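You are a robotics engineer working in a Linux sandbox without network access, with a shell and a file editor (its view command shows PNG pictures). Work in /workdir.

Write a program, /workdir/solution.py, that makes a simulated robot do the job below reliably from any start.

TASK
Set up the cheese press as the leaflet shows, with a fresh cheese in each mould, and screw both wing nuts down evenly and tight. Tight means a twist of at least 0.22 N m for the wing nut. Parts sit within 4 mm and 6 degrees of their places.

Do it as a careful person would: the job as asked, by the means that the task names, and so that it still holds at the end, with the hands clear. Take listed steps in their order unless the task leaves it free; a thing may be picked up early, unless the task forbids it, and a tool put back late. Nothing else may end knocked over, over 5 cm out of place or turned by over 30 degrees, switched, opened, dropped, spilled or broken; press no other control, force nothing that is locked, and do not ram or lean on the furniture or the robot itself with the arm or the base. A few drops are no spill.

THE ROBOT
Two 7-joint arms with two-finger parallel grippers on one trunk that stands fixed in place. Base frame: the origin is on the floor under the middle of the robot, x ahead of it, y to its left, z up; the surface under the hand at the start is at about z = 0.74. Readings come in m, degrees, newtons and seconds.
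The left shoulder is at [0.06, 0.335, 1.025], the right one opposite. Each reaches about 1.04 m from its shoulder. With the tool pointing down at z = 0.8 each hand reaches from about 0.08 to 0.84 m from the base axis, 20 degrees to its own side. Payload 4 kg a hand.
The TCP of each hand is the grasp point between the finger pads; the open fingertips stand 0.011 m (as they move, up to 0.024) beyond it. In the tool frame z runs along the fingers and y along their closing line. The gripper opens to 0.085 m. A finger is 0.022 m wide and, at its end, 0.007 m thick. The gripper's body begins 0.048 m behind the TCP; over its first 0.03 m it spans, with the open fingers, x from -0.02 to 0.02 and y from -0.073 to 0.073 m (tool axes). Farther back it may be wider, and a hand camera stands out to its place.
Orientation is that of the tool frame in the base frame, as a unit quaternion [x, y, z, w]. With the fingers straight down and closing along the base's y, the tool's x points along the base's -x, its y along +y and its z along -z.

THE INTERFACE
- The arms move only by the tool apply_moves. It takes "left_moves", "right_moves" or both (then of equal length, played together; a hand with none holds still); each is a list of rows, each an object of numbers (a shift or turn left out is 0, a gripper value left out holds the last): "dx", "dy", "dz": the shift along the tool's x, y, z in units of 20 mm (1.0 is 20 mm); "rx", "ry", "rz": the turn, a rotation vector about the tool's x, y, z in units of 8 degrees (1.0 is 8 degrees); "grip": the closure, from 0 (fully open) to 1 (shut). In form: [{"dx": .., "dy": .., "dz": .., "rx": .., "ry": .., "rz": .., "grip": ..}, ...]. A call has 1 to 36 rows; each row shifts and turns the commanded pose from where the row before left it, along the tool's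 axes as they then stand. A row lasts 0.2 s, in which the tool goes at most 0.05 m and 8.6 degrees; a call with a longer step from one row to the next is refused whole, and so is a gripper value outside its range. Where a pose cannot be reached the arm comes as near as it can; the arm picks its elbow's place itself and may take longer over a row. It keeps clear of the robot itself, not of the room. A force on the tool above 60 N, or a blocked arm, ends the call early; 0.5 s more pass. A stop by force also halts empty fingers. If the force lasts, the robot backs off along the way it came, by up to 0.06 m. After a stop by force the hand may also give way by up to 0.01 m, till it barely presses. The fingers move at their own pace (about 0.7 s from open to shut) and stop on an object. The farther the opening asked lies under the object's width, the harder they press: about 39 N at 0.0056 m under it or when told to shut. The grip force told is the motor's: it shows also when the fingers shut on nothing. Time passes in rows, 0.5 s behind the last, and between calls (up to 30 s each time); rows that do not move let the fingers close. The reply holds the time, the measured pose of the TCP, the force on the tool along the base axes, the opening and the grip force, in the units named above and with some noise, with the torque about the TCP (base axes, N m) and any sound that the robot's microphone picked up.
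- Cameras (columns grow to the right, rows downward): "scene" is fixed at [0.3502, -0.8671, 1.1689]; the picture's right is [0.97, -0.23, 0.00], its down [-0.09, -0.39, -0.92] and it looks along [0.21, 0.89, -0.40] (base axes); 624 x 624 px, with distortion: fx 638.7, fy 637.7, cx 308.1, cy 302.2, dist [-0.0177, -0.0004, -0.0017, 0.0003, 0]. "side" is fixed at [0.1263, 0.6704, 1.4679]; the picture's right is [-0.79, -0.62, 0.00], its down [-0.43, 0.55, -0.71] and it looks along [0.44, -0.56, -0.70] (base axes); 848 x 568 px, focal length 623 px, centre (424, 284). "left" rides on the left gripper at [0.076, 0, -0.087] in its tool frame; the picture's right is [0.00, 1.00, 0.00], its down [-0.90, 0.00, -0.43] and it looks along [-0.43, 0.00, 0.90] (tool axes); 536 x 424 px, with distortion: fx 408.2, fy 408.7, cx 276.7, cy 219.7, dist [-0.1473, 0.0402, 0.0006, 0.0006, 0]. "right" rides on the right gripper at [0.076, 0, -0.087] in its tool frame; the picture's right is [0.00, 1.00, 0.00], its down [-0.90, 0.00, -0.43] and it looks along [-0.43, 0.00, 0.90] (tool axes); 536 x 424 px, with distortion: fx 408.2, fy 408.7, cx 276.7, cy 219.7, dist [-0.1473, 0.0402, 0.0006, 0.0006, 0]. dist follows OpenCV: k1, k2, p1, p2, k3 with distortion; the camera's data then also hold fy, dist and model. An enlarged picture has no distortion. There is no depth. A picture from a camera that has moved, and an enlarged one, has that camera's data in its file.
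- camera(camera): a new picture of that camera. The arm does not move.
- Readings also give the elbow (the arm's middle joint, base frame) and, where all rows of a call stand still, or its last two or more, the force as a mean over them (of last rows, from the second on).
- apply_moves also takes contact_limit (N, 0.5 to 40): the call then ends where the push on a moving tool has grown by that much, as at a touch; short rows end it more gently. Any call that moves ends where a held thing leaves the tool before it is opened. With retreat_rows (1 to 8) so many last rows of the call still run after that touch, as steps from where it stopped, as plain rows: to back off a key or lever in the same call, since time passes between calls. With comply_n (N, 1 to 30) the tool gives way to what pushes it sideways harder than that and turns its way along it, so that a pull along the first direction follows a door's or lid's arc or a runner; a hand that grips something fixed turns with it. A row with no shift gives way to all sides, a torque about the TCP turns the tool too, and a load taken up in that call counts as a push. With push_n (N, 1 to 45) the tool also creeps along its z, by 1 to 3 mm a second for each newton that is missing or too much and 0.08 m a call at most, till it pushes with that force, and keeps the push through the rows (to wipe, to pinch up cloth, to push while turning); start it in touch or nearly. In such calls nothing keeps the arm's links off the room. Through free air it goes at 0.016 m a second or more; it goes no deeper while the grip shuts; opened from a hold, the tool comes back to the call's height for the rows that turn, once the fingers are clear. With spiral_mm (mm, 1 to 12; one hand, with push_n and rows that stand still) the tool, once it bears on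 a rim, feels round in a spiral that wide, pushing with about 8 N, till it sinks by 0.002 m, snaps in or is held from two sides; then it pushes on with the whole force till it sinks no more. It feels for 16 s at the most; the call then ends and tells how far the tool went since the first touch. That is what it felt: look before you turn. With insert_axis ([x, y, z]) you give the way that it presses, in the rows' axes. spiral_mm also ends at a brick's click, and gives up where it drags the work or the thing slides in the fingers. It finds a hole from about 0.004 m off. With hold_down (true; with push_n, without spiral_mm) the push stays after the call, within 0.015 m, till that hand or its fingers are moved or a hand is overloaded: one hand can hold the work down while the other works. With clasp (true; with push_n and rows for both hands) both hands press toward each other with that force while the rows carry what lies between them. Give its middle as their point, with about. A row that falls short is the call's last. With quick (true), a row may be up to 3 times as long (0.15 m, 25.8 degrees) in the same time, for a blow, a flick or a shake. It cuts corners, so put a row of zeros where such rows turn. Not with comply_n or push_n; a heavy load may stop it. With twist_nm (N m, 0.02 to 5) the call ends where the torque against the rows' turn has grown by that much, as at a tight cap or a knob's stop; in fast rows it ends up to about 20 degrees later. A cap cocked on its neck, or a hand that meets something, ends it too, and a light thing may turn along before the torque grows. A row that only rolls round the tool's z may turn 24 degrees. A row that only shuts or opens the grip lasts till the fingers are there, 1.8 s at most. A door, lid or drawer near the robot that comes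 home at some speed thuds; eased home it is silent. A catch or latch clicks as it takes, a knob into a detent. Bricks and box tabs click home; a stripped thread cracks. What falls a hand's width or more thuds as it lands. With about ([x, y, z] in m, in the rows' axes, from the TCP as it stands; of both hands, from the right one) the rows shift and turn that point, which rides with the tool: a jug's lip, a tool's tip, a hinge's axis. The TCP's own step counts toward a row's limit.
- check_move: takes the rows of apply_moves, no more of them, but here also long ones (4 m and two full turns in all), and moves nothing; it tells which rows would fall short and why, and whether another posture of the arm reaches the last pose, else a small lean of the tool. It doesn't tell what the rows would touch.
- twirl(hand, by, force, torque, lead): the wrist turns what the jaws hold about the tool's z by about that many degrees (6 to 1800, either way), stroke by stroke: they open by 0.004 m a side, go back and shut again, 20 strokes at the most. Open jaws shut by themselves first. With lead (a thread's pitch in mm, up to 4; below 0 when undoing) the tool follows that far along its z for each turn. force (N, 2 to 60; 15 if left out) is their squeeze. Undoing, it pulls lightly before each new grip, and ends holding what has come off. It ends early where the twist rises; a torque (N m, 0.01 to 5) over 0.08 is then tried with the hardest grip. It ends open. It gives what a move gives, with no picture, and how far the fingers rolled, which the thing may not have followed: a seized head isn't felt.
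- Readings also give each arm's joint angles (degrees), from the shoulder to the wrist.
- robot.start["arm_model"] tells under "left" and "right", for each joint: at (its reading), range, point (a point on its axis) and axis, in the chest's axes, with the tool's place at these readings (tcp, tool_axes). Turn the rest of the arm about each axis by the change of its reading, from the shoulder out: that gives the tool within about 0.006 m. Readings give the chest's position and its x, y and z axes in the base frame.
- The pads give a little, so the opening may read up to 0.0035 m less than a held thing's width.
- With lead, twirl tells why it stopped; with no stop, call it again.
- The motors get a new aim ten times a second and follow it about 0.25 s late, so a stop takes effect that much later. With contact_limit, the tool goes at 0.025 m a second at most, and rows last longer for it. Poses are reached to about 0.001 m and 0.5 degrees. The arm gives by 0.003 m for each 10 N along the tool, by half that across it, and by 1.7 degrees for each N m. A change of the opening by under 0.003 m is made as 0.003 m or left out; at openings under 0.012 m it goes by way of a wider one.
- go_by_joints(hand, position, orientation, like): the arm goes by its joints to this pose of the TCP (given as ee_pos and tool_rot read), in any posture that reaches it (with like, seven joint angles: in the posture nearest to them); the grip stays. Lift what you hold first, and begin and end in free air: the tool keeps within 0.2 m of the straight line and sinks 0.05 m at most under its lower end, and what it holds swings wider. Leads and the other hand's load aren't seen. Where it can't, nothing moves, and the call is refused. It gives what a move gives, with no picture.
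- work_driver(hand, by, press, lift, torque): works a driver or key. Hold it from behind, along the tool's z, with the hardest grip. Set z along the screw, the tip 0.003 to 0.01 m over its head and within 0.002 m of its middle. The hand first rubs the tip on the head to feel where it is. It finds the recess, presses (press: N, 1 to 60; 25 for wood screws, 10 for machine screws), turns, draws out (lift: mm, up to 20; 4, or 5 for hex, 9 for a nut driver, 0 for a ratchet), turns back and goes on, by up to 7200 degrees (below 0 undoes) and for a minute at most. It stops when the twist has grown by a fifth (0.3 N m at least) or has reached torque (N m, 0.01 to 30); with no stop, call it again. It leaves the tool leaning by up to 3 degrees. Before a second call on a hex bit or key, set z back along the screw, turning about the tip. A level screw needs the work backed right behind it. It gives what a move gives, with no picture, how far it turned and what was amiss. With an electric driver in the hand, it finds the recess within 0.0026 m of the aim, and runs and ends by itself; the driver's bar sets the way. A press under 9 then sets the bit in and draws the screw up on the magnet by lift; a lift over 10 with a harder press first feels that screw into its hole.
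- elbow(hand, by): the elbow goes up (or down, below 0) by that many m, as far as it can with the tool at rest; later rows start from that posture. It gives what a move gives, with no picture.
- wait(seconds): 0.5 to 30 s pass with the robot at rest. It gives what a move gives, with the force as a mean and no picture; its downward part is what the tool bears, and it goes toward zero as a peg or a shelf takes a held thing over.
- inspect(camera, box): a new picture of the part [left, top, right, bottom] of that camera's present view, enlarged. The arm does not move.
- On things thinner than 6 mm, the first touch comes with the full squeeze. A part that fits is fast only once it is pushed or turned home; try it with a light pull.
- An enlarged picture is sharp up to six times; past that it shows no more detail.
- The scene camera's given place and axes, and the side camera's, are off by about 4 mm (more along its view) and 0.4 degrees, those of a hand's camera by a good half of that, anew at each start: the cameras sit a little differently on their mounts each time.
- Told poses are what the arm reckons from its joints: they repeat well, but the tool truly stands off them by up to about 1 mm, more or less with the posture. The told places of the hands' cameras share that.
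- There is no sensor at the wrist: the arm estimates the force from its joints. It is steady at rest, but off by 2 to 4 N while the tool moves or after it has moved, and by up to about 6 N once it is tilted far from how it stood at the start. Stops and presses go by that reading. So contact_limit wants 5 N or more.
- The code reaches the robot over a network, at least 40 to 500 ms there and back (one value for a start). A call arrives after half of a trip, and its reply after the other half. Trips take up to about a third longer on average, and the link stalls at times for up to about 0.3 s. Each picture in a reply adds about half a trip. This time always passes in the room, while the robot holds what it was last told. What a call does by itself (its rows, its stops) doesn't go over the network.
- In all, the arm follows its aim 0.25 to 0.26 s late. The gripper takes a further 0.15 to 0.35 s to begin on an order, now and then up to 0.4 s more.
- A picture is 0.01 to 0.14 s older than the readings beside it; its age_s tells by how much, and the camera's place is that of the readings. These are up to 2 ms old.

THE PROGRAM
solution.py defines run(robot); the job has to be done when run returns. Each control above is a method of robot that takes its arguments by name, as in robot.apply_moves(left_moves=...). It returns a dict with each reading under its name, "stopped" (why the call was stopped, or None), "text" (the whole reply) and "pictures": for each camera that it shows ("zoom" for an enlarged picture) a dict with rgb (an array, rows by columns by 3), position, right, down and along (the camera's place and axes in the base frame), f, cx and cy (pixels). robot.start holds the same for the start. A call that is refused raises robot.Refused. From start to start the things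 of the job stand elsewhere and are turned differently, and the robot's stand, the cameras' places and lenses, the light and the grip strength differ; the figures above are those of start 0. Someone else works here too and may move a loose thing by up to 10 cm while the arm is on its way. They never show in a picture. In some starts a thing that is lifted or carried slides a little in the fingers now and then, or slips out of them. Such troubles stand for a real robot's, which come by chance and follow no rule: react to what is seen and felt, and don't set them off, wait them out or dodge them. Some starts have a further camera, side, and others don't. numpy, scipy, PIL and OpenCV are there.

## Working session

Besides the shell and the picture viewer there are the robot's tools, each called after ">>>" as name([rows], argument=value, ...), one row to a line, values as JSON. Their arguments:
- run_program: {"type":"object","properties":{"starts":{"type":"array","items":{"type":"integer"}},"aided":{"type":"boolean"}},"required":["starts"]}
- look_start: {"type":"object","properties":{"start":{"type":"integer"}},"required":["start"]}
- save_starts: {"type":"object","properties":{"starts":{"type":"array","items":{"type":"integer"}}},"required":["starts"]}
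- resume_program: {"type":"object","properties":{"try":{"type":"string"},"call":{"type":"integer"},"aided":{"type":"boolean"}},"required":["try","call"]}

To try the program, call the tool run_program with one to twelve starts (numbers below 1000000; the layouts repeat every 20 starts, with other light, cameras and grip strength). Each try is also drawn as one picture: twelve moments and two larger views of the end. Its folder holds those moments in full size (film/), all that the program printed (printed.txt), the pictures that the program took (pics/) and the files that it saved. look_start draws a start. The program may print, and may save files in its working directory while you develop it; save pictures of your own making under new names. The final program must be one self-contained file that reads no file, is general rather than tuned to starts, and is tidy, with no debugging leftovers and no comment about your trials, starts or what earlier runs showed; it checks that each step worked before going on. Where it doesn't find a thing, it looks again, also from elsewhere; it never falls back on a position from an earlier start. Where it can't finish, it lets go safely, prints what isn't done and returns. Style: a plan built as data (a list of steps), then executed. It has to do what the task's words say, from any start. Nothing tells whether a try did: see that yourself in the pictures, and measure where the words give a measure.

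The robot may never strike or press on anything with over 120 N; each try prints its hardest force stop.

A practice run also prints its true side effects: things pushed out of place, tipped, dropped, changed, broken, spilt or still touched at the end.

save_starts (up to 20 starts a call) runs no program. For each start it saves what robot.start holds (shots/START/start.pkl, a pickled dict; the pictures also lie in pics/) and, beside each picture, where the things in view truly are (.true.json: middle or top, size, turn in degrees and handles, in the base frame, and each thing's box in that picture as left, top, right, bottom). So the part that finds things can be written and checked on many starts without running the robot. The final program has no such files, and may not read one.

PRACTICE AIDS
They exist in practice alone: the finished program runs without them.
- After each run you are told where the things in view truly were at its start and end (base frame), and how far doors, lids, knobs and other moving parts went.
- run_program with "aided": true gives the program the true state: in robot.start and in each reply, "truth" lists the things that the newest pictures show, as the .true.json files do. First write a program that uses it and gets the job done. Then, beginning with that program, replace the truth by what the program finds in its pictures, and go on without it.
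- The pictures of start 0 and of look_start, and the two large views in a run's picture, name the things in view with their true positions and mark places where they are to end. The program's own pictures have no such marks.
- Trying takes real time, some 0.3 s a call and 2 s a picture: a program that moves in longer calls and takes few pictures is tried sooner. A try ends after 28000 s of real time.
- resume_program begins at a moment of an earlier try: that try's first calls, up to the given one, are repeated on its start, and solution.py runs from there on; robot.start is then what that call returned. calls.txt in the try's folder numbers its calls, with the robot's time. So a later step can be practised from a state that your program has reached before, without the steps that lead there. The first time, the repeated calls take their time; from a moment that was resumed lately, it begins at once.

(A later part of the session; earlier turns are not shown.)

```bash
cd /workdir; cat src/d_arm.py
```

```text
# ---------------------------------------------------------------------------------------- arms

UPPER_ARM, FOREARM = 0.4208, 0.3143
NEAREST, FARTHEST = 0.29, 0.727
SHARPEST = np.cos(np.radians(112))
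ROW_KEYS = "dx", "dy", "dz", "rx", "ry", "rz"
LET_GO = "left the tool"
SAG = 0.035
SHARES = np.linspace(0, 1, 21)

Load = namedtuple("Load", "thing grip pose")


class Slipped(Trouble):
    """The held part has left the fingers."""


def pointing(yaw, pitch=0.0):
    """The tool pointing down; at yaw 0 its camera is toward the robot, and pitch raises the camera."""
    return spin(Z, yaw) @ spin(Y, pitch) @ np.diag([-1.0, 1.0, -1.0])


def yaw_and_lean(R):
    lean = unit(np.array([R[1, 2], -R[0, 2], 0])) * np.degrees(np.arccos(min(-R[2, 2], 1)))
    return bearing(-(spin(lean, -1) @ R)[:, 0]), lean


class Hand:
    """One arm with its gripper and camera; aim is the pose that it was last told to hold."""

    def __init__(self, robot, name, side):
        self.robot, self.name, self.side = robot, name, side
        self.shoulder = np.array(robot.start["chest position"]) + (0.06, 0.335 * side, 0)
        self.lens = robot.start["pictures"][name]
        self.load, self.parked = None, False
        self.read(robot.start)
        self.resync()
        self.told_mount = self.mount = self.pose.inverse() @ camera_pose(self.lens)

    def read(self, reply):
        position, turn, self.force, self.torque, self.opening, self.squeeze, joints = (
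            np.array(reply[f"{self.name}_{key}"])
            for key in ("ee_pos", "tool_rot", "ft_force", "ft_torque", "grip_width", "finger_force", "joint angles"))
        self.pose, self.wrist_roll = Pose(position, Rotation.from_quat(turn).as_matrix()), -self.side * joints[6]

    def resync(self):
        self.aim, self.landings = self.pose, 1

    @property
    def downward(self):
        return (-self.aim.R[2]).tolist()

    def arm(self, pose):
        """The line from the shoulder to the wrist."""
        return pose.p - WRIST * pose.R[:, 2] - self.shoulder

    def heading(self, pose):
        """The wrist's roll: 0 with the camera away from the shoulder. It cannot pass through 180."""
        return wrap(yaw_and_lean(pose.R)[0] - bearing(self.arm(pose)) - 180)

    def turn_to(self, goal):
        present = self.wrist_roll + wrap(self.heading(self.aim) - self.wrist_roll)
        return self.heading(goal) - present + wrap(bearing(self.arm(goal)) - bearing(self.arm(self.aim)))

    def forearm(self, pose):
        """The forearm's direction with the elbow up."""
        arm = self.arm(pose)
        reach = np.clip(norm(arm), NEAREST, FARTHEST)
        dip = np.degrees(np.arccos((reach ** 2 + FOREARM ** 2 - UPPER_ARM ** 2) / (2 * reach * FOREARM)))
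        return spin(unit(np.array([-arm[1], arm[0], 0])), dip) @ unit(arm)

    def strain(self, pose):
        """How awkward a pose is for the arm; infinite if it is out of safe reach."""
        arm, across = self.arm(pose), -self.side * pose.p[1]
        reach = np.sqrt(arm @ arm)
        ahead = 0.19 if -self.side * arm[1] > 0.22 else 0.1
        if not NEAREST + 0.006 < reach < FARTHEST - 0.006 or pose.R[2, 2] > -0.42 or across > 0.22 or arm[0] < ahead:
            return np.inf
        heading = abs(self.heading(pose))
        if heading > 150 or self.forearm(pose) @ pose.R[:, 2] < SHARPEST + 0.04:
            return np.inf
        return (heading / 150) ** 4 + max(0, reach - 0.69) / 0.04 + max(0, 0.36 - reach) / 0.1 + 2 * max(0, across)

    def leaned(self, pose, pivot=None):
        """The pose, leaned just as far as it takes for the wrist to reach it and to bend to it."""
        for _ in range(25):
            arm, forearm = self.arm(pose), self.forearm(pose)
            excess = norm(arm) - np.clip(norm(arm), NEAREST, FARTHEST)
            overbent = SHARPEST - forearm @ pose.R[:, 2]
            if abs(excess) > 0.0002:
                pose = pose.turned(-unit(np.cross(Z, arm)) * np.clip(150 * excess, -4, 4), pivot)
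            elif overbent > 0.002:
                pose = pose.turned(unit(np.cross(pose.R[:, 2], forearm)) * 35 * overbent, pivot)
            else:
                break
        return pose

    def line(self, start, goal, turn=None):
        """The pose at any share of the straight way, on which the yaw changes by about turn."""
        (yaw, lean), (goal_yaw, goal_lean) = yaw_and_lean(start.R), yaw_and_lean(goal.R)
        turn = wrap(goal_yaw - yaw) if turn is None else turn + wrap(goal_yaw - yaw - turn)
        return lambda t: Pose(start.p + t * (goal.p - start.p),
                              spin(lean + t * (goal_lean - lean), 1) @ pointing(yaw + t * turn))

    def way(self, start, goal, turn=None, step=0.04, detour=np.zeros((len(SHARES), 3))):
        """Poses along the straight line or a detour from it, eased at both ends and at most step apart."""
        line = self.line(start, goal, turn)

        def at(t):
            return self.leaned(line(t).shifted([np.interp(t, SHARES, offsets) for offsets in detour.T]))

        poses = [at(t) for t in SHARES]
        progress = np.cumsum([0] + [max(norm(b.p - a.p) / step, norm(turn_of(a.R.T @ b.R)) / 7.5, 1e-9)
                                    for a, b in zip(poses, poses[1:])])
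        strides = np.ones(int(progress[-1] + 2) if progress[-1] > 0.5 else 1)
        strides[[0, -1]] = 0.5
        return [at(t) for t in np.interp(np.cumsum(strides) / strides.sum() * progress[-1], progress, SHARES)]

    def send(self, rows, **limits):
        reply = self.robot.apply_moves(**{self.name + "_moves": rows}, **limits)
        self.read(reply)
        self.parked = False
        stopped = reply["stopped"]
        if stopped:
            self.resync()
        if self.load and (LET_GO in (stopped or "") or not self.holds(self.load.grip.jaws.width)):
            raise Slipped(f"the {self.load.thing.kind.name} slipped out of the fingers")
        return stopped

    def holds(self, width):
        return max(width - 0.006, width / 3) < self.opening < width + 0.004

    def play(self, poses, opening=None, **limits):
        """Goes through the poses; tells whether one of the limits ended the move early."""
        for first in range(0, len(poses), 36):
            part, rows = poses[first:first + 36], []
            for before, after in zip([self.aim] + part, part):
                step = before.inverse() @ after
                values = np.round(np.r_[step.p / 0.02, turn_of(step.R) / 8], 6)
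                rows.append({key: float(value) for key, value in zip(ROW_KEYS, values)})
            if opening is not None:
                rows[0]["grip"] = float(1 - opening / FULL_OPENING)
            stopped = self.send(rows, **limits)
            if stopped and LET_GO in stopped:
                return self.move(poses[-1], **limits)
            if stopped and not limits:
                raise Trouble(f"the {self.name} arm stopped: {stopped}")
            if stopped:
                return True
            self.settle_on(part[-1], limits)
        return False

    def settle_on(self, aim, limits):
        """Follows the pose that the arm is holding, which shows in where it lands in free air."""
        self.aim = aim
        off, twist = self.pose.p - aim.p, turn_of(self.pose.R @ aim.R.T)
        if "push_n" in limits:
            self.resync()
        elif norm(off) > 0.006 or norm(twist) > 3:
            self.resync()
            raise Trouble(f"the {self.name} arm fell {norm(off) / MM:.0f} mm short")
        elif not limits:
            self.landings = min(self.landings + 1, 5)
            self.aim = aim.turned(twist / self.landings).shifted(off / self.landings)

    def move(self, goal, step=0.04, **limits):
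        return self.play(self.way(self.aim, goal, step=step), **limits)

    def rise(self, height, step=0.012):
        self.move(self.aim.shifted(height * Z), step)

    def feel(self, goal, limit=6):
        """Comes down onto the goal, gently at the end; tells how far from it something held the hand up."""
        height = max(0, self.aim.p[2] - goal.p[2])
        poses = [self.aim, goal.shifted(height * Z), goal.shifted(min(height, 0.009) * Z), goal]
        ways = [self.way(a, b, step=step) for a, b, step in zip(poses, poses[1:], (0.005, 0.005, 0.002))]
        touched = self.play(sum(ways, []), contact_limit=limit)
        return norm(self.pose.p - goal.p) if touched else self.pose.p[2] - goal.p[2]

    def wriggle(self):
        """Presses straight down and feels round in a spiral till the held part sinks."""
        self.send([{}, {}], push_n=5, spiral_mm=4, insert_axis=self.downward)
        self.resync()

    def screw_on(self, degrees):
        """Turns the held nut onto its thread, and off again unless it then holds against a light pull."""
        hub, steps = self.aim(self.load.pose.p), np.linspace(0, degrees, 17)[1:]
        self.play([self.aim.turned(-step * Z, hub) for step in steps], push_n=4, insert_axis=self.downward)
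        start = self.aim
        self.play([start.shifted(lift * MM * Z) for lift in (1, 2, 3, 4, 4)], contact_limit=15)
        if self.pose.p[2] > start.p[2] + 0.0016:
            self.play([self.aim.turned(step * Z, hub) for step in steps])
            raise Trouble("the wing nut has not taken on its thread")
        self.play([start.shifted(MM * Z)], contact_limit=15)

    def roll(self, degrees, pace):
        """The poses of a roll about the tool's own axis, clockwise as seen from above."""
        count = max(1, int(np.ceil(abs(degrees) / pace)))
        return [self.aim @ Pose(R=spin(Z, degrees * n / count)) for n in range(1, count + 1)]

    def open_to(self, opening):
        self.send([{"grip": float(1 - opening / FULL_OPENING)}])

    def grasp(self, jaws):
        """Shuts the fingers on a part; on a soft one a little tighter each time, till they just bear."""
        for tighter in (0, 0.0004, 0.0008, 0.0012) if jaws.squeeze else (0,):
            if tighter:
                self.open_to(jaws.width + 0.004)
            self.open_to(jaws.squeeze - tighter)
            self.send([{}] * 3)
            if self.squeeze > 1.9:
                return self.holds(jaws.width)
        return False

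    def clearance(self, tool, obstacles, floor, opening=None):
        """The room that the hand and its load have to spare at a pose."""
        gaps = obstacles.gaps(tool, hand_boxes(opening or self.opening), floor) - BOX_MARGINS
        if self.load:
            shape = self.load.thing.kind.shape
            sagging = shape.bounds - np.outer((1, 0), SAG * shape.size[0] * Z)
            gaps = np.r_[gaps, obstacles.gaps(tool @ self.load.pose, sagging[None], floor)]
        return gaps.min()

    def raised(self, tool, obstacles, floor, spare, opening=None):
        """The pose, raised just as far as it takes to have so much room to spare."""
        while (short := spare - self.clearance(self.leaned(tool), obstacles, floor, opening)) > 0:
            if tool.p[2] > 1.25:
                raise Trouble(f"there is no clear way for the {self.name} hand")
            tool = tool.shifted(np.clip(short + 0.0005, 0.002, 0.02) * Z)
        return tool

    def in_the_way(self, tool, opening=None):
        """What blocks the camera's view: the fingers, and the load if there is one."""
        screens = [(finger_shape(opening or self.opening), tool)]
        return screens + [(self.load.thing.kind.shape, tool @ self.load.pose)] if self.load else screens

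    def look(self, box=None):
        """A view from the hand's camera, enlarged if a box is given, and the tool's pose for it."""
        reply = self.robot.inspect(camera=self.name, box=box) if box else self.robot.camera(camera=self.name)
        picture, = reply["pictures"].values()
        tool = camera_pose(picture) @ self.told_mount.inverse()
        return View(picture, tool @ self.mount, self.in_the_way(tool)), tool

    def calibrate(self):
        """Finds where the camera truly sits from how it sees the hand's own pads."""
        offsets = []
        for opening in (0.045, 0.035, 0.025, 0.04, 0.03):
            self.open_to(opening)
            view, _ = self.look(box=[170, 225, 384, 395])
            view.camera, view.screens = self.told_mount, []
            found = fit([view], pad_strips(self.opening), Pose(), freedom(0.008 * np.eye(3)))
            if found.quality > 0.6:
                offsets.append(found.pose.p)
            if len(offsets) >= 2 and norm(offsets[-1] - offsets[-2]) < 0.0008:
                self.mount = self.told_mount.shifted(-np.mean(offsets[-2:], 0))
                return
        raise Trouble(f"the {self.name} camera does not make out its own fingers")
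```

```bash
cd /workdir; cat src/e_room.py src/f_planner.py
```

```text
# ------------------------------------------------------------------------------------ the room

STOCK = [BASE, LEAFLET, BAR, PAN, BOARD] + 2 * [MOULD, CHEESE, FOLLOWER, PUSHER, WASHER, NUT]
CELL = 0.004
# The heights over the table of the faces on which a part may lie, and with those between them.
LEVELS = [height * MM for height in (0, 26, 38, 82, 88, 94, 124, 144)]
LIFTS = sorted(LEVELS + [height * MM for height in (13, 52, 67, 109, 155)])
CORNER, FAR_CORNER = np.array([0.15, -0.68]), np.array([1.1, 0.68])

Find = namedtuple("Find", "merit pose rest awry")


class Thing:
    """A thing on the table; its pose is None while it is not known or the thing is in a hand.
    After a fall it may lie awry: on anything, and only roughly as in its rest."""

    def __init__(self, kind, pose=None, rest=UPRIGHT):
        self.kind, self.pose, self.rest = kind, pose, rest
        self.fitted, self.awry, self.last_seen = False, False, None

    @property
    def skin(self):
        return self.pose(self.kind.shape.skin)

    @property
    def middle(self):
        return self.pose(self.kind.shape.middle)

    def lose(self, near=None):
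        self.last_seen, self.pose = self.pose.p if near is None else near, None
        self.fitted = self.awry = False

    def assume(self, find):
        self.pose, self.rest, self.awry = find.pose, find.rest, False
        if find.awry:
            self.lie_awry(find.pose)

    def lie_awry(self, pose):
        """Notes a pose with the rest that is nearest to it, in which the part's x axis is the level one."""
        rests = [rest for rest in (*self.kind.rests, *self.kind.tumbles) if rest is not ON_POST]
        self.rest, self.awry = min(rests, key=lambda rest: abs(rest.tilt - pose.tilt)), True
        tipped = Pose(pose.p, spin(Z, bearing(pose.R[:, 2]) - 90) @ spin(X, -pose.tilt))
        self.pose = pose if not self.rest.tilt else likest(self.kind, pose, tipped) if self.kind.period else tipped


def look_alikes(period, pose, rest=UPRIGHT):
    """The poses in which a part looks the same as in this one."""
    return [pose] if rest.tilt else [pose @ Pose(R=spin(Z, yaw)) for yaw in range(0, 360, period or 15)]


def likest(kind, pose, model, rest=UPRIGHT):
    return max(look_alikes(kind.period, pose, rest), key=lambda alike: np.trace(alike.R.T @ model.R))


def levelled(pose, rest):
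    """The pose without any lean, or without any roll about its own axis for a part that lies."""
    if not rest.tilt:
        return Pose.flat(*pose.p, pose.yaw)
    hub = pose(rest.local(rest.p[2] * Z))
    return Pose.flat(*(hub - rest.p[2] * Z), bearing(pose.R[:, 2]) - 90) @ rest


def cells(points):
    return np.round((points[..., :2].clip(CORNER, FAR_CORNER - CELL) - CORNER) / CELL).astype(np.int32)


def footprints(clouds):
    """A floor plan with each cloud's convex outline filled in."""
    plan = np.zeros(cells(FAR_CORNER)[::-1] + 1, np.uint8)
    for cloud in clouds:
        cv2.fillConvexPoly(plan, cv2.convexHull(cells(cloud)), 1)
    return plan


def plan_values(plan, points):
    return plan[tuple(cells(points).T[::-1])]


class Room:
    """What is known of the things on the table."""

    def __init__(self):
        self.things = [Thing(kind) for kind in STOCK]
        self.base, self.washer_rest = self.things[0], Thing(REST)
        self.press = []
        self.add_to_press(self.base)
        self.table, self.sides = np.zeros((0, 3)), (0.0, 0.0)

    def known(self, without=()):
        return [thing for thing in (*self.things, self.washer_rest) if thing.pose and thing not in without]

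    def loose(self, kind):
        return [thing for thing in self.things if thing.kind is kind and not thing.fitted]

    def nearest(self, kind, point):
        return min((part for part in self.press if part.kind is kind), key=lambda part: norm(part.pose.p - point))

    def part(self, kind, side):
        """The press's part of this kind on the left (1) or right (-1)."""
        return self.nearest(kind, self.base.pose(side * ROD * X))

    def screens(self, target=None):
        """What may hide the target; the base does not hide its own rods."""
        without = [target, self.base] if target and target.kind is ROD_END else [target]
        return [(thing.kind.shape, thing.pose) for thing in self.known(without)]

    def obstacles(self, without=()):
        return Obstacles([thing.skin for thing in self.known(without)], self.sides)

    def add_rods(self):
        self.base.pose = likest(BASE, self.base.pose, Pose(R=spin(Z, 90)))
        for side in (-1, 1):
            self.add_to_press(Thing(ROD_END, self.base.pose @ Pose((side * ROD, 0, ROD_TOP))))

    def add_to_press(self, thing):
        thing.fitted = True
        self.press.append(thing)

    def place(self, thing, pose):
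        """Notes a thing's pose; the press moves as a whole, and the washers' rest with a washer on it."""
        move = pose @ thing.pose.inverse()
        if thing.fitted and thing.kind is NUT:
            far_rod = 2 * self.base.pose.p - thing.pose.p
            swing = wrap(bearing(pose.p - far_rod) - bearing(thing.pose.p - far_rod))
            move = Pose(pose.p - thing.pose.p).turned(swing * Z, pose.p)
        if thing.fitted:
            for part in self.press:
                part.pose = move @ part.pose
        elif thing.rest is ON_POST and self.washer_rest.pose and norm(pose.p - thing.pose.p) > 0.003:
            self.washer_rest.pose = move @ self.washer_rest.pose
        thing.pose = pose

    def take_stock(self, views, wanted, least):
        """Searches views from above for the wanted things, which must not be known at present."""
        chart, finds = Chart(views, CORNER, FAR_CORNER), []
        for kind in dict.fromkeys(thing.kind for thing in wanted):
            for rest in kind.rests:
                for score, guess in chart.search(kind, rest, 2 * STOCK.count(kind) + 1):
                    if score > 0.1:
                        found = fit(views, kind.shape, guess, on_table(kind, rest, 0.006, 6), self.screens())
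                        finds.append((np.sqrt(score * found.quality), kind, rest, found.pose))
        for score, kind, rest, pose in sorted(finds, key=lambda find: -find[0]):
            missing = [thing for thing in wanted if thing.kind is kind and not thing.pose]
            taken = footprints(thing.skin for thing in self.known([self.washer_rest]))
            if missing and score > least and plan_values(taken, pose(kind.shape.skin)).mean() < 0.3:
                missing[0].pose, missing[0].rest = pose, rest
        posts = [thing.pose.p for thing in self.loose(WASHER) if thing.pose and thing.rest is ON_POST]
        if len(posts) == 2 and norm(posts[0] - posts[1]) < 0.06:
            self.washer_rest.pose = Pose.flat(*np.mean(posts, 0)[:2], TABLE, bearing(posts[0] - posts[1]))
        self.note_table()

    def whereabouts(self, views, thing, near, reach, heights=(0, 0)):
        """Where views suggest that a lost thing lies, in any way and about so high over the table; best first."""
        kind, reach, finds = thing.kind, reach + thing.kind.shape.size.max() / 2, []
        chart = Chart(views, np.maximum(near[:2] - reach, CORNER), np.minimum(near[:2] + reach, FAR_CORNER))
        lifts = [lift for lift in LIFTS if heights[0] - 0.005 < lift < heights[1] + 0.005]
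        guesses = [(score, guess, rest, rest in kind.rests and lift in LEVELS)
                   for rest in (*kind.rests, *kind.tumbles) for lift in (lifts[:1] if rest is ON_POST else lifts)
                   for score, guess in chart.search(kind, rest, 3, lift) if score and self.may_lie(thing, guess, 0.011)]
        for score, guess, rest, plain in sorted(guesses, key=lambda guess: -guess[0])[:16]:
            for awry in (False, True) if plain else (True,):
                free = anyhow(kind, guess, 0.008, 14) if awry else on_table(kind, rest, 0.006, 6)
                found = fit(views, kind.shape, guess, free, self.screens())
                merit = np.sqrt(score * found.quality * min(1, found.seen / len(views) / 0.4))
                if self.may_lie(thing, found.pose):
                    finds.append(Find(merit if awry else 1.1 * merit, found.pose, rest, awry))
        return sorted(finds, key=lambda find: -find.merit)

    def may_lie(self, thing, pose, leeway=0.005):
        """Whether a thing could lie there: on something, and not in anything."""
        shape = thing.kind.shape
        skin, middle = pose(shape.skin), pose(shape.middle)
        gap = skin[:, 2].min() - TABLE
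        for other in self.known([thing]):
            if other.kind is thing.kind and norm(other.middle - middle) < max(0.025, 0.9 * shape.size.min()):
                return False
            gap = min(gap, shape.distance(pose.local(other.skin)), other.kind.shape.distance(other.pose.local(skin)))
        return abs(gap) < leeway

    def note_table(self):
        """All between the places where parts have been seen is table; furniture may stand close beside that."""
        points = np.vstack([self.table] + [thing.skin for thing in self.known() if thing.kind is not LEAFLET])
        if len(points):
            right = points[:, 1].min() - (0.02 if len(self.table) else 0.09)
            self.sides = min(self.sides[0], right), max(self.sides[1], points[:, 1].max() + 0.02)
            self.table = points[cv2.convexHull(points[:, :2].astype(np.float32), returnPoints=False).ravel()]

    def free_table(self, without=()):
        """A floor plan of how far each place on the table is from the nearest thing."""
        things = footprints(thing.skin for thing in self.known(without))
        return cv2.distanceTransform(1 - things, cv2.DIST_L2, 3) * CELL * footprints([self.table])

    def detour(self, line):
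        """The bend that keeps a load over free table and away from the rods, as far as that is worth it."""
        gaps, rods = self.free_table(), self.base.pose(RODS)

        def risk(bend):
            points = line + bend
            by_rod = norm(points[:, None, :2] - rods[:, :2]).min(1) < 0.09
            risks = 1 + 3 * (plan_values(gaps, points) < 0.025) + 4 * by_rod + 99 * (points[:, 0] < 0.27)
            return risks[1:] @ norm(np.diff(points, axis=0))

        bulges = itertools.product(np.arange(-4, 3) * 0.04, np.arange(-2, 3) * 0.04, [0])
        return min((np.outer(4 * SHARES * (1 - SHARES), bulge) for bulge in bulges), key=risk)

    def free_spots(self, thing, rest):
        """Lists of poses in which the thing could be set down, one list for each place, the best place first."""
        gaps, skin = self.free_table([thing]), thing.kind.shape.skin[::3]
        period = 360 if rest.tilt else thing.kind.period
        spots = []
        for x, y in itertools.product(np.arange(0.28, 0.7, 0.025), np.arange(-0.35, 0.36, 0.05)):
            poses = [Pose.flat(x, y, TABLE, yaw) @ rest for yaw in range(0, period or 1, 30)]
            rooms = [plan_values(gaps, pose(skin)).min() for pose in poses]
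            if max(rooms) > 0.012:
                merit = min(max(rooms), 0.07) - 0.08 * np.hypot(x - 0.42, y)
                spots.append((merit, [pose for pose, room in zip(poses, rooms) if room > 0.012]))
        return [poses for _, poses in sorted(spots, key=lambda spot: -spot[0])]


class Obstacles:
    """Points that a hand has to keep clear of, with the table and whatever stands to both sides of the parts."""

    def __init__(self, clouds, sides):
        self.points, self.sides = np.vstack([np.zeros((0, 3))] + clouds).T.astype(np.float32, order="C"), sides

    def gaps(self, tool, boxes, floor=TABLE):
        """For each box riding on the tool, how far it is from the nearest obstacle."""
        centres, halves = (boxes[:, 1] + boxes[:, 0]) / 2, (boxes[:, 1] - boxes[:, 0]) / 2
        lows, highs = (tool(centres) + sign * halves @ np.abs(tool.R.T) for sign in (-1, 1))
        beside = np.minimum(lows[:, 1] - self.sides[0], self.sides[1] - highs[:, 1])
        gaps = np.minimum(lows[:, 2] - floor, np.maximum(beside, lows[:, 2] - TABLE - 0.24))
        near = ((self.points > lows.min(0)[:, None] - 0.035) & (self.points < highs.max(0)[:, None] + 0.035)).all(0)
        if near.any():
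            x, y, z = (np.abs(along - centre[:, None]) - half[:, None]
                       for along, centre, half in zip(tool.local(self.points[:, near].T).T, centres.T, halves.T))
            gaps = np.minimum(gaps, np.maximum(np.maximum(x, y), z).min(1))
        return gaps

    def squeeze(self, tool, opening):
        """How cramped the empty hand is at a pose; infinite if it may touch something."""
        spare = self.gaps(tool, hand_boxes(opening)) - BOX_MARGINS
        return np.inf if spare.min() < 0 else 0.5 * ((1 - spare / 0.012).clip(0) ** 2)[::2].sum()


# ------------------------------------------------------------------------------ grips and carries

# Widths between the pads: of the part, on the way to it, as asked for when holding, and to let go.
Jaws = namedtuple("Jaws", "width opening squeeze release")
# The tool's pose in the part's frame, the point it pinches, and whether the part can be fitted from this grip.
Grip = namedtuple("Grip", "tool point jaws cost fine")
# A pose to bring a part to: how high it starts to go in, how far above it it is let go, and its turn on the way in.
Goal = namedtuple("Goal", "pose rest entry drop swing fine", defaults=(0.0, 0.0, 0.0, False))
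Carry = namedtuple("Carry", "cost hand thing grip pick goal")

APPROACH, HOVER = 0.035, 0.008
DISC = "the follower's disc"
# The greatest tilts at which parts may be let go and still fall onto their feet.
SLANTS = {NUT: (28,), MOULD: (28,), CHEESE: (28,), PUSHER: (28,), FOLLOWER: (28, 45, 55), WASHER: (28, 45), BAR: (45,)}
JAWS = {kind: Jaws(*np.array(widths) * MM) for kind, widths in {
    PAN: (2, 25, 0, 20), BOARD: (14, 35, 0, 30), MOULD: (60, 80, 0, 70), CHEESE: (51, 72, 49.6, 62),
    FOLLOWER: (16, 35, 0, 28), PUSHER: (38, 58, 0, 50), BAR: (34, 47, 0, 45), WASHER: (28, 44, 0, 38),
    NUT: (48, 64, 0, 60), DISC: (52, 72, 0, 64)}.items()}


def pinches(point, yaws, floor, jaws, rest=UPRIGHT, rolls=(0,), cost=0.0, fine=True):
    """Grips on a point of a resting part, in millimetres, with the pads' lowest corner at the height floor."""
    point = np.array(point) * MM
    for yaw, pitch, roll in itertools.product(yaws, (0, 10, -10, 20, -20, 30, -30), rolls):
        R = spin(spin(Z, yaw)[:, 0], roll) @ pointing(yaw, pitch)
        corner = PAD_HALF * abs(R[2, 0]) + (jaws.opening / 2 + 0.007) * abs(R[2, 1])
        depth = (point[2] - floor * MM - corner) / -R[2, 2]
        tool = rest.inverse() @ Pose(point + (depth - fingertip(jaws.width)) * R[:, 2], R)
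        awkward = cost + 0.04 * abs(pitch) + 0.02 * max(0, -pitch) + 0.1 * abs(roll)
        if depth > 0:
            yield Grip(tool, rest.local(point), jaws, awkward, fine and abs(pitch) <= 20 and not roll)


def bar_grips():
    for side, (offset, cost) in itertools.product((-1, 1), ((50, 0.0), (70, 0.8), (100, 1.5))):
        point, yaw = (side * offset, 0, 13), 90 + 90 * side
        yield from pinches(point, [yaw], 2.5, JAWS[BAR], UPRIGHT, (0, 7, -7, 14, -14), cost, offset < 80)
        yield from pinches(point, [yaw + 180], 2.5, JAWS[BAR], UPRIGHT, (0, 7, -7, 14, -14), cost + 0.5, False)


def lying_nut_grips(rest, length):
    """Endwise, to move the nut, and by its wing tips, of which one may lie right on the table."""
    endwise = Jaws(length * MM, 0.036, 0.0, 0.028)
    yield from pinches((0, -3, 9), (0, 180), 1.5, endwise, rest, cost=1.0, fine=False)
    for slant, side in itertools.product((0,) if rest is NUT_ROLLED else range(-30, 51, 10), (1, -1)):
        R = pointing(90 * side, slant * side)
        edge, y = (-side, max(3.5, 12 - 0.3 * slant)) if slant > 0 else (side, -5 - 0.2 * slant)
        tool = Pose(np.array([0, y, 0.4]) * MM - R @ (edge * PAD_HALF, 0, fingertip(JAWS[NUT].width)), R)
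        yield Grip(rest.inverse() @ tool, 0.015 * Z, JAWS[NUT], 0.01 * (50 - slant) + 0.3 * (side < 0), False)


def tumbled_grips(kind, rest, height, jaws):
    """Across a round part that has tipped over, best slanted from its top's side; or endwise, to move it."""
    point, top, length = height * MM * Z, kind.shape.size[0] / MM, kind.shape.bounds[1, 2]
    if round(rest.tilt) == 90 and kind is not FOLLOWER:
        endwise = Jaws(length, length + 0.018, (length - 0.0008) * bool(jaws.squeeze), length + 0.012)
        yield from pinches((0, 0, top - 10), (0, 180), max(top / 2 - 8, top - 24), endwise, rest, cost=1.0, fine=False)
    for slant, side, depth in itertools.product(range(-45, 61, 15), (1, -1), (0.008, 0.004)):
        R = pointing(90 * side, slant * side)
        tool = Pose(rest(point) + (depth - fingertip(jaws.width)) * R[:, 2], R)
        cost = 0.01 * abs(slant - rest.tilt / 2) + 0.3 * (side < 0) + 0.5 * (depth < 0.008)
        yield Grip(rest.inverse() @ tool, point, jaws, cost, False)


GRIPS = {key: sorted(grips, key=lambda grip: grip.cost) for key, grips in {
    (PAN, UPRIGHT): [*pinches((20, 46, 13), [180], 7, JAWS[PAN]), *pinches((-20, 46, 13), [0], 7, JAWS[PAN])],
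    (BOARD, UPRIGHT): pinches((0, 0, 26), range(0, 180, 30), 17, JAWS[BOARD]),
    (MOULD, UPRIGHT): pinches((0, 0, 38), [0], 25, JAWS[MOULD]),
    (CHEESE, UPRIGHT): pinches((0, 0, 37), [0], 29, JAWS[CHEESE]),
    (FOLLOWER, UPRIGHT): pinches((0, 0, 23), [0], 15, JAWS[FOLLOWER]),
    (PUSHER, UPRIGHT): pinches((0, 0, 20), [0], 10, JAWS[PUSHER]),
    (BAR, UPRIGHT): bar_grips(),
    (WASHER, ON_POST): pinches((0, 0, 2), [0], -4, JAWS[WASHER]),
    (WASHER, UPRIGHT): pinches((0, 0, 3.5), [0], 1.1, JAWS[WASHER]),
    (NUT, UPRIGHT): pinches((0, 0, 14), [90], 5, JAWS[NUT]),
    (NUT, NUT_LYING): lying_nut_grips(NUT_LYING, 16),
    (NUT, NUT_ROLLED): lying_nut_grips(NUT_ROLLED, 16.5),
    (NUT, NUT_SLUMPED): lying_nut_grips(NUT_SLUMPED, 18.8),
    (BAR, *BAR.tumbles): [grip for x in (-40, 0, 40) for grip in pinches(
        (x, 0, 26), (0, 180), 17, Jaws(0.02, 0.04, 0.0, 0.05), *BAR.tumbles, fine=False)],
    **{(kind, rest): tumbled_grips(kind, rest, height, JAWS[like])
       for kind, height, like in ((MOULD, 36, MOULD), (CHEESE, 30, CHEESE), (FOLLOWER, 6, DISC), (PUSHER, 20, PUSHER),
                                  (WASHER, 2, WASHER)) for rest in kind.tumbles}}.items()}


def resting_pose(goal, held):
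    """The tool's pose that brings a part, held at this pose, to where it is let go."""
    return (goal.pose @ held.inverse()).shifted(goal.drop * Z)


class Planner:
    """Chooses hand, grip and goal for one thing, by way of free spots on the table if need be."""

    def __init__(self, room, hands, thing, failures):
        self.room, self.hands, self.thing, self.failures = room, hands, thing, failures
        self.obstacles = room.obstacles([thing])

    def cheapest(self, hand, options, opening):
        """The cost and the choice of the best option: a choice, its own cost, and the tool's poses for it."""
        strained = []
        for choice, cost, tools in options:
            if hand.strain(tools[0]) < np.inf:
                cost += sum(norm(tools[0].p - failed.p) < 0.03 and norm(turn_of(tools[0].R.T @ failed.R)) < 25
                            for failed in self.failures)
                strained.append((cost + max(map(hand.strain, tools)), choice, tools))
        best = np.inf, None
        for cost, choice, tools in sorted(strained, key=lambda option: option[0]):
            above = [tools[0].shifted(rise * Z) for rise in (0.025, 0.055, 0.085, 0.12)]
            for share, poses in (1, tools), (0.5, above):
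                if cost < best[0]:
                    cost += share * max(self.obstacles.squeeze(tool, opening) for tool in poses)
            if cost < best[0]:
                best = cost, choice
        return best

    def best_pick(self, hand, grip, pose, rest):
        options = [(part, 0.0, [part @ grip.tool, (part @ grip.tool).shifted(APPROACH * Z)])
                   for part in look_alikes(self.thing.kind.period, pose, rest)]
        return self.cheapest(hand, options, grip.jaws.opening)

    def ways_to(self, goal):
        """The goals that come to the same as this one. A part that is let go at a slant settles on its foot."""
        kind = self.thing.kind
        slants = SLANTS[kind] if self.thing.rest.tilt and goal.rest is UPRIGHT and not goal.fine else ()
        slanted = [kind.tipped(slant) for slant in slants]
        for pose in look_alikes(0 if goal.swing else kind.period, goal.pose, goal.rest):
            yield goal._replace(pose=pose)
            for rest in slanted:
                yield goal._replace(pose=pose @ Pose(R=rest.R), drop=rest.p[2] + 0.0006)

    def best_goal(self, hand, grip, held, goals):
        options = []
        for goal in (way for goal in goals if grip.fine or not goal.fine for way in self.ways_to(goal)):
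            tool = resting_pose(goal, held)
            tools = [tool, tool.shifted((goal.entry + HOVER) * Z)]
            tools += [tool.turned(-share * goal.swing * Z, goal.pose.p) for share in (0.5, 1) if goal.swing]
            if abs(tool.R[2, 1]) < 0.75:
                options.append((goal, 0.017 * goal.pose.tilt * (goal.rest is UPRIGHT), tools))
        return self.cheapest(hand, options, grip.jaws.release)

    def best_carry(self, pose, rest, goals, memory):
        """The cheapest single carry from a pose to one of the goals; memory keeps what the goals cost."""
        best = Carry(np.inf, *[None] * 5)
        for grip, hand in itertools.product(GRIPS[self.thing.kind, rest], self.hands):
            key = hand, grip.tool.p.tobytes(), grip.tool.R.tobytes(), grip.fine
            if grip.cost >= best.cost or memory.get(key, [0])[0] + grip.cost >= best.cost:
                continue
            cost, part = self.best_pick(hand, grip, pose, rest)
            if grip.cost + cost < best.cost:
                if key not in memory:
                    memory[key] = self.best_goal(hand, grip, grip.tool.inverse(), goals)
                if grip.cost + cost + memory[key][0] < best.cost:
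                    best = Carry(grip.cost + cost + memory[key][0], hand, self.thing, grip, part, memory[key][1])
        return best

    def free_spots(self, rest):
        """Goals on the table, place by place. The fingers reach below a washer, so it is let go higher."""
        drop = 0.0055 if self.thing.kind is WASHER else 0.0
        return [[Goal(pose, rest, drop=drop) for pose in poses] for poses in self.room.free_spots(self.thing, rest)[:40]]

    def stepping_stones(self, goals, rest, limit):
        """Free spots from which one carry leads to one of the goals."""
        stones, memory, places = [], {}, 0
        for spots in self.free_spots(rest):
            good = [spot for spot in spots if self.best_carry(spot.pose, rest, goals, memory).cost < limit]
            stones, places = stones + good, places + bool(good)
            if places == 5:
                break
        return stones

    def on_its_side(self):
        """The rest in which the thing is put down if it cannot be stood up at once."""
        if self.thing.kind is NUT:
            return [NUT_ROLLED] * bool(self.thing.rest.tilt)
        return [rest for rest in self.thing.kind.tumbles if abs(rest.tilt - 90) < 1 and self.thing.rest.tilt]

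    def spot_for_load(self, hand):
        """A free spot on the table on which the hand can put what it holds."""
        for rest in (UPRIGHT, *self.on_its_side()):
            options = [self.best_goal(hand, hand.load.grip, hand.load.pose, spots) for spots in self.free_spots(rest)]
            ranked = [(cost + 0.03 * rank, goal) for rank, (cost, goal) in enumerate(options) if cost < np.inf]
            if ranked:
                return min(ranked, key=lambda option: option[0])[1]
        raise GiveUp(f"there is no room to put the {self.thing.kind.name} down")

    def next_carry(self, seat):
        """The first of the fewest carries that bring the thing to its seat, with easy ones preferred."""
        thing = self.thing
        for limit in (3.5, 6.0, np.inf):
            goals = [seat]
            for rest in (UPRIGHT, *self.on_its_side(), None):
                carry = self.best_carry(thing.pose, thing.rest, goals, {})
                if carry.cost < limit:
                    return carry._replace(cost=carry.cost + 10 * (not carry.goal.fine) + 10 * bool(carry.goal.rest.tilt))
                if rest is None:
                    break
                goals = self.stepping_stones(goals, rest, limit)
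        return None
```

```bash
cd /workdir; cat src/g_pilot.py
```

```text
# ---------------------------------------------------------------------- getting about and looking

OVER_PARTS, OVER_PRESS = TABLE + 0.058, TABLE + ROD_TOP + 0.007
STRAIGHT_DOWN = 25.5
SURVEY = (0.40, 0.14), (0.68, 0.14), (0.68, 0.42), (0.40, 0.42)
SIDESTEPS = sorted(itertools.product((0, 0.02, 0.045, -0.025), (0, -0.03, 0.03, -0.07, 0.07)), key=norm)
CONVINCING, LIKELY, CLEAR = 0.33, 0.47, 0.55
# How far a held part may turn about its own axes: as a rule, and when it has slid.
PLAY = {PAN: [(0, 0, 0.5), (0, 0, 1.5)], BAR: [(0, 0, 0.5), (0, 0, 1.5)],
        BOARD: [(0, 0, 3), (0, 0, 9)], NUT: [(0, 7, 5), (0, 8, 20)]}


class Missing(Trouble):
    """A thing is not where it was last seen."""

    def __init__(self, thing):
        super().__init__(f"the {thing.kind.name} is not where it was")
        self.thing = thing


class Pilot:
    """Takes the hands round the room without touching anything, and keeps the room up to date."""

    def __init__(self, robot):
        self.hands = Hand(robot, "left", 1), Hand(robot, "right", -1)
        self.room, self.poor_views = Room(), []

    def legs(self, hand, goal):
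        """Up, across and down; a load is carried no higher than it takes to clear what is in its way."""
        obstacles, turn = self.room.obstacles(), hand.turn_to(goal)
        spare = min(0.02, (norm(level(goal.p - hand.aim.p)) + 0.003 * abs(turn)) / 5)
        poses = list(map(hand.line(hand.aim, goal, turn), SHARES))
        line = np.array([pose.p for pose in poses])
        points = line + (self.room.detour(line) if hand.load else 0)
        if hand.load:
            points[:, 2] = line[:, 2].min()
        spares = np.minimum(spare, 0.007 + norm(points[:, None, :2] - points[[0, -1], :2]).min(1) / 6)
        needs = [hand.raised(Pose(point, pose.R), obstacles, TABLE + 2 * spare, least).p[2]
                 for point, pose, least in zip(points, poses, spares)]
        needs[0], needs[-1] = max(needs[0], line[0, 2]), max(needs[-1], line[-1, 2])
        points[:, 2] = (needs - (norm(points[:, None, :2] - points[:, :2]) - 0.035).clip(0)).max(1)
        start, end = Pose(points[0], hand.aim.R), Pose(points[-1], goal.R)
        legs = [hand.way(hand.aim, start, step=0.025), hand.way(hand.aim, goal, turn, detour=points - line),
                hand.way(end, goal, step=0.016)]
        return [leg for leg, rise in zip(legs, (start.p - hand.aim.p, Z, end.p - goal.p)) if rise[2] > 1e-6]

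    def go(self, hand, goal, opening=None):
        hand.play([pose for leg in self.legs(hand, goal) for pose in leg + leg[-1:]], opening)

    def come_over(self, hand, goal):
        """Goes to stand above a pose, if it is more than a small correction away."""
        if norm(level(goal.p - hand.aim.p)) > 0.006:
            self.go(hand, goal.shifted(max(0, hand.aim.p[2] - goal.p[2]) * Z))

    def park(self, hand):
        if not hand.parked:
            self.go(hand, Pose((0.38, 0.44 * hand.side, 1.06), pointing(180)))
            hand.parked = True

    def travel(self, hand, goal, opening=None):
        """Goes to a pose with the other hand out of the way."""
        for other in self.hands:
            if other is not hand:
                self.park(other)
        self.go(hand, goal, opening)

    def vantage(self, hand, work, things, floor, opening=None):
        """A clear pose near the place of work from which the camera tells best where the things are."""
        obstacles, ahead = self.room.obstacles(), unit(level(-work.R[:, 0]))
        best = np.inf, None
        for back, aside in SIDESTEPS:
            tool = work.shifted(aside * np.cross(Z, ahead) - back * ahead)
            cost = 0.006 * np.hypot(back, aside)
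            if cost > best[0] - 0.0006:
                break
            tool = hand.leaned(hand.raised(tool, obstacles, floor, 0.002, opening))
            sight = Sight(hand.lens, tool @ hand.mount, hand.in_the_way(tool, opening))
            cost += 0.002 * sum(norm(sight.camera.p - place) < 0.018 for place in self.poor_views)
            for thing in things:
                free = on_table(thing.kind, thing.rest, 0.005, 3)
                trace = Trace(sight, thing.kind.shape, thing.pose, free, self.room.screens(thing))
                seen = trace.weights.sum() / thing.kind.shape.edges[:, 6].sum()
                cost += (3 * doubt_of(thing.kind.shape, thing.pose, free, trace.firmness())
                         + 0.005 * norm(sight.camera.p - thing.pose.p) + 0.003 * max(0, 0.5 - seen)) / len(things)
            best = min(best, (cost, tool), key=lambda option: option[0])
        return best[1]

    def locate(self, views, thing, shift=0.005, turn=3):
        """Corrects a thing's pose from views, the newest of which has to show it."""
        shape, screens, options = thing.kind.shape, self.room.screens(thing), []
        for leeway, merit in (1, 1.15), (2.5, 1):
            for rest in (NUT_LYING, NUT_SLUMPED) if thing.rest.tilt else (thing.rest,):
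                guess = thing.pose @ thing.rest.inverse() @ rest
                free = on_table(thing.kind, rest, leeway * shift, leeway * turn)
                if rest is NUT_LYING:
                    free = np.vstack([free, freedom(turns=[20 * guess.R[:, 2]])])
                found = fit(views[-1:], shape, guess, free, screens)
                options.append((merit * found.quality, found, rest))
            _, found, rest = max(options, key=lambda option: option[0])
            if found.quality > CLEAR:
                break
        if found.quality < CONVINCING or found.doubt > 0.001:
            self.poor_views.append(views[-1].camera.p)
            raise Missing(thing)
        if len(views) > 1:
            found = fit(views, shape, found.pose, on_table(thing.kind, rest, 0.002, 1), screens)
        thing.rest = NUT_ROLLED if rest is NUT_LYING and abs(found.pose.R[2, 0]) > 0.1 else rest
        self.room.place(thing, levelled(found.pose, rest))

    def examine(self, views, thing):
        """Corrects the pose of a loose thing that may not lie as it should."""
        kind, screens = thing.kind, self.room.screens(thing)
        found = fit(views, kind.shape, thing.pose, anyhow(kind, thing.pose, 0.008, 10), screens)
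        if not thing.awry:
            plain = fit(views, kind.shape, thing.pose, on_table(kind, thing.rest, 0.005, 6), screens)
            if plain.quality > min(CLEAR, found.quality / 1.25):
                return self.locate(views, thing)
        found = fit(views, kind.shape, found.pose, anyhow(kind, found.pose, 0.005, 8), screens)
        if found.quality < LIKELY or found.doubt > 0.0025 or not self.room.may_lie(thing, found.pose, 0.007):
            raise Missing(thing)
        thing.lie_awry(found.pose)

    def look_closely(self, thing, yaw=180):
        """A view of a thing from near by, taken by the empty hand that is nearer to it."""
        hand = min(self.hands, key=lambda hand: (bool(hand.load), norm(hand.shoulder - thing.pose.p)))
        work = Pose(thing.pose.p + 0.06 * Z, pointing(yaw))
        self.travel(hand, self.vantage(hand, work, [thing], OVER_PARTS, 0.07), 0.07)
        return hand.look()[0]

    def check_hold(self, hand, view, tool):
        """Corrects from a view how the part sits in the fingers; tells whether it was made out there."""
        thing, grip, held = hand.load
        pose, pinch = tool @ held, tool(grip.tool.local(grip.point))
        view.screens, fits = view.screens[:1], []
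        for shift, swing, play in zip((0.002, 0.008), (1.5, 12), PLAY.get(thing.kind, [(0, 0, 0)] * 2)):
            turns = [swing * tool.R[:, 1]] + [turn for turn in (pose.R * play).T if turn.any()]
            free = freedom([shift * tool.R[:, 0], shift / 2 * tool.R[:, 2], 0.0006 * tool.R[:, 1]], turns, pose.p - pinch)
            fits.append(fit([view], thing.kind.shape, pose, free, self.room.screens(thing)))
        found = fits[1] if fits[1].quality > 1.08 * fits[0].quality else fits[0]
        if found.quality > CONVINCING:
            hand.load = hand.load._replace(pose=tool.inverse() @ found.pose)
        elif hand.squeeze < 1:
            raise Slipped(f"the {thing.kind.name} is no longer between the fingers")
        else:
            self.poor_views.append(view.camera.p)
        view.screens = hand.in_the_way(tool)
        return found.quality > CONVINCING

    def off_the_rods(self, view, bar):
        """Whether a view shows the base swung out from under the crossbar, which is held at this pose."""
        base = self.room.base
        found = fit([view], BASE.shape, base.pose, on_table(BASE, UPRIGHT, 0.014, 8), self.room.screens(base))
        rods = likest(BASE, found.pose, bar)(RODS)
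        return found.quality > CONVINCING and norm((rods - bar(RODS))[:, :2]).max() > 0.012

    def look_down(self, hand, x, y, height):
        """A view from straight above a place."""
        tool = Pose(R=pointing(180, STRAIGHT_DOWN))
        self.travel(hand, tool.shifted((x, y, height) - tool(hand.mount.p)), None if hand.load else FULL_OPENING)
        return hand.look()[0]

    def make_out(self, thing, find):
        """Looks closely from two sides at a place where a lost thing may be; tells whether it is there."""
        thing.assume(find)
        middle, foot = thing.middle, thing.skin[:, 2].min() - TABLE
        views = [self.look_closely(thing, yaw) for yaw in (135, 225)]
        thing.pose = None
        finds = self.room.whereabouts(views, thing, middle, 0.04, (foot - 0.03, foot + 0.03))
        if finds and finds[0].merit > 0.4:
            thing.assume(finds[0])
            with contextlib.suppress(Missing):
                self.examine(views, thing)
                self.room.note_table()
                return True
        thing.pose = None
        return False

    def follow_up(self, thing, finds):
        """Tries the three likeliest places for a lost thing."""
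        tried = []
        for find in finds:
            place = find.pose(thing.kind.shape.middle)
            if find.merit > 0.27 and len(tried) < 3 and all(norm(level(place - other)) > 0.035 for other in tried):
                if self.make_out(thing, find):
                    return
                tried.append(place)

    def look_round(self, near):
        """Views from above of all round a point."""
        x, y = near[:2].clip((0.33, -0.5), (0.68, 0.5))
        hand = min(self.hands, key=lambda hand: (bool(hand.load), -hand.side * y))
        y = hand.side * max(hand.side * y, -0.15)
        return [self.look_down(hand, x + dx, y + dy, 1.17) for dx, dy in ((-0.05, 0.05), (-0.05, -0.05), (0.03, 0))]

    def search(self, wanted):
        """Looks for things that are not known: first round where they were, then all over, from new places."""
        strays = [thing for thing in wanted if thing.last_seen is not None]
        for thing in strays:
            near, heights = thing.last_seen, (0, thing.last_seen[2] - TABLE + 0.025)
            self.follow_up(thing, self.room.whereabouts(self.look_round(near), thing, near, 0.15, heights))
        for ahead, outward, least in (0, 0, 0.33), (-0.06, 0.07, 0.29), (0.03, -0.08, 0.25):
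            wanted = [thing for thing in wanted if not thing.pose]
            if wanted:
                views = [self.look_down(hand, x + ahead, (y + outward) * hand.side, 1.19)
                         for hand in self.hands for x, y in SURVEY]
                self.room.take_stock(views, [thing for thing in wanted if thing not in strays], least)
                for thing in (thing for thing in wanted if thing in strays):
                    self.follow_up(thing, self.room.whereabouts(views, thing, thing.last_seen, 1.0))
        return [thing for thing in wanted if not thing.pose]

    def find_press(self):
        """Finds the base again, and with it all that stands on it."""
        room, before = self.room, self.room.base.pose
        for hand in self.hands:
            hand.rise(max(0, 1.03 - hand.aim.p[2]))
        views = self.look_round(before.p)
        seats = {part: before.inverse() @ part.pose for part in room.press}
        for part in seats:
            part.pose = None
        finds = [find for find in room.whereabouts(views, room.base, before.p, 0.15) if find.merit > 0.3 and not find.awry]
        for part, seat in seats.items():
            part.pose = (likest(BASE, finds[0].pose, before) if finds else before) @ seat
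        if not finds:
            raise Trouble("the press is not made out")
```

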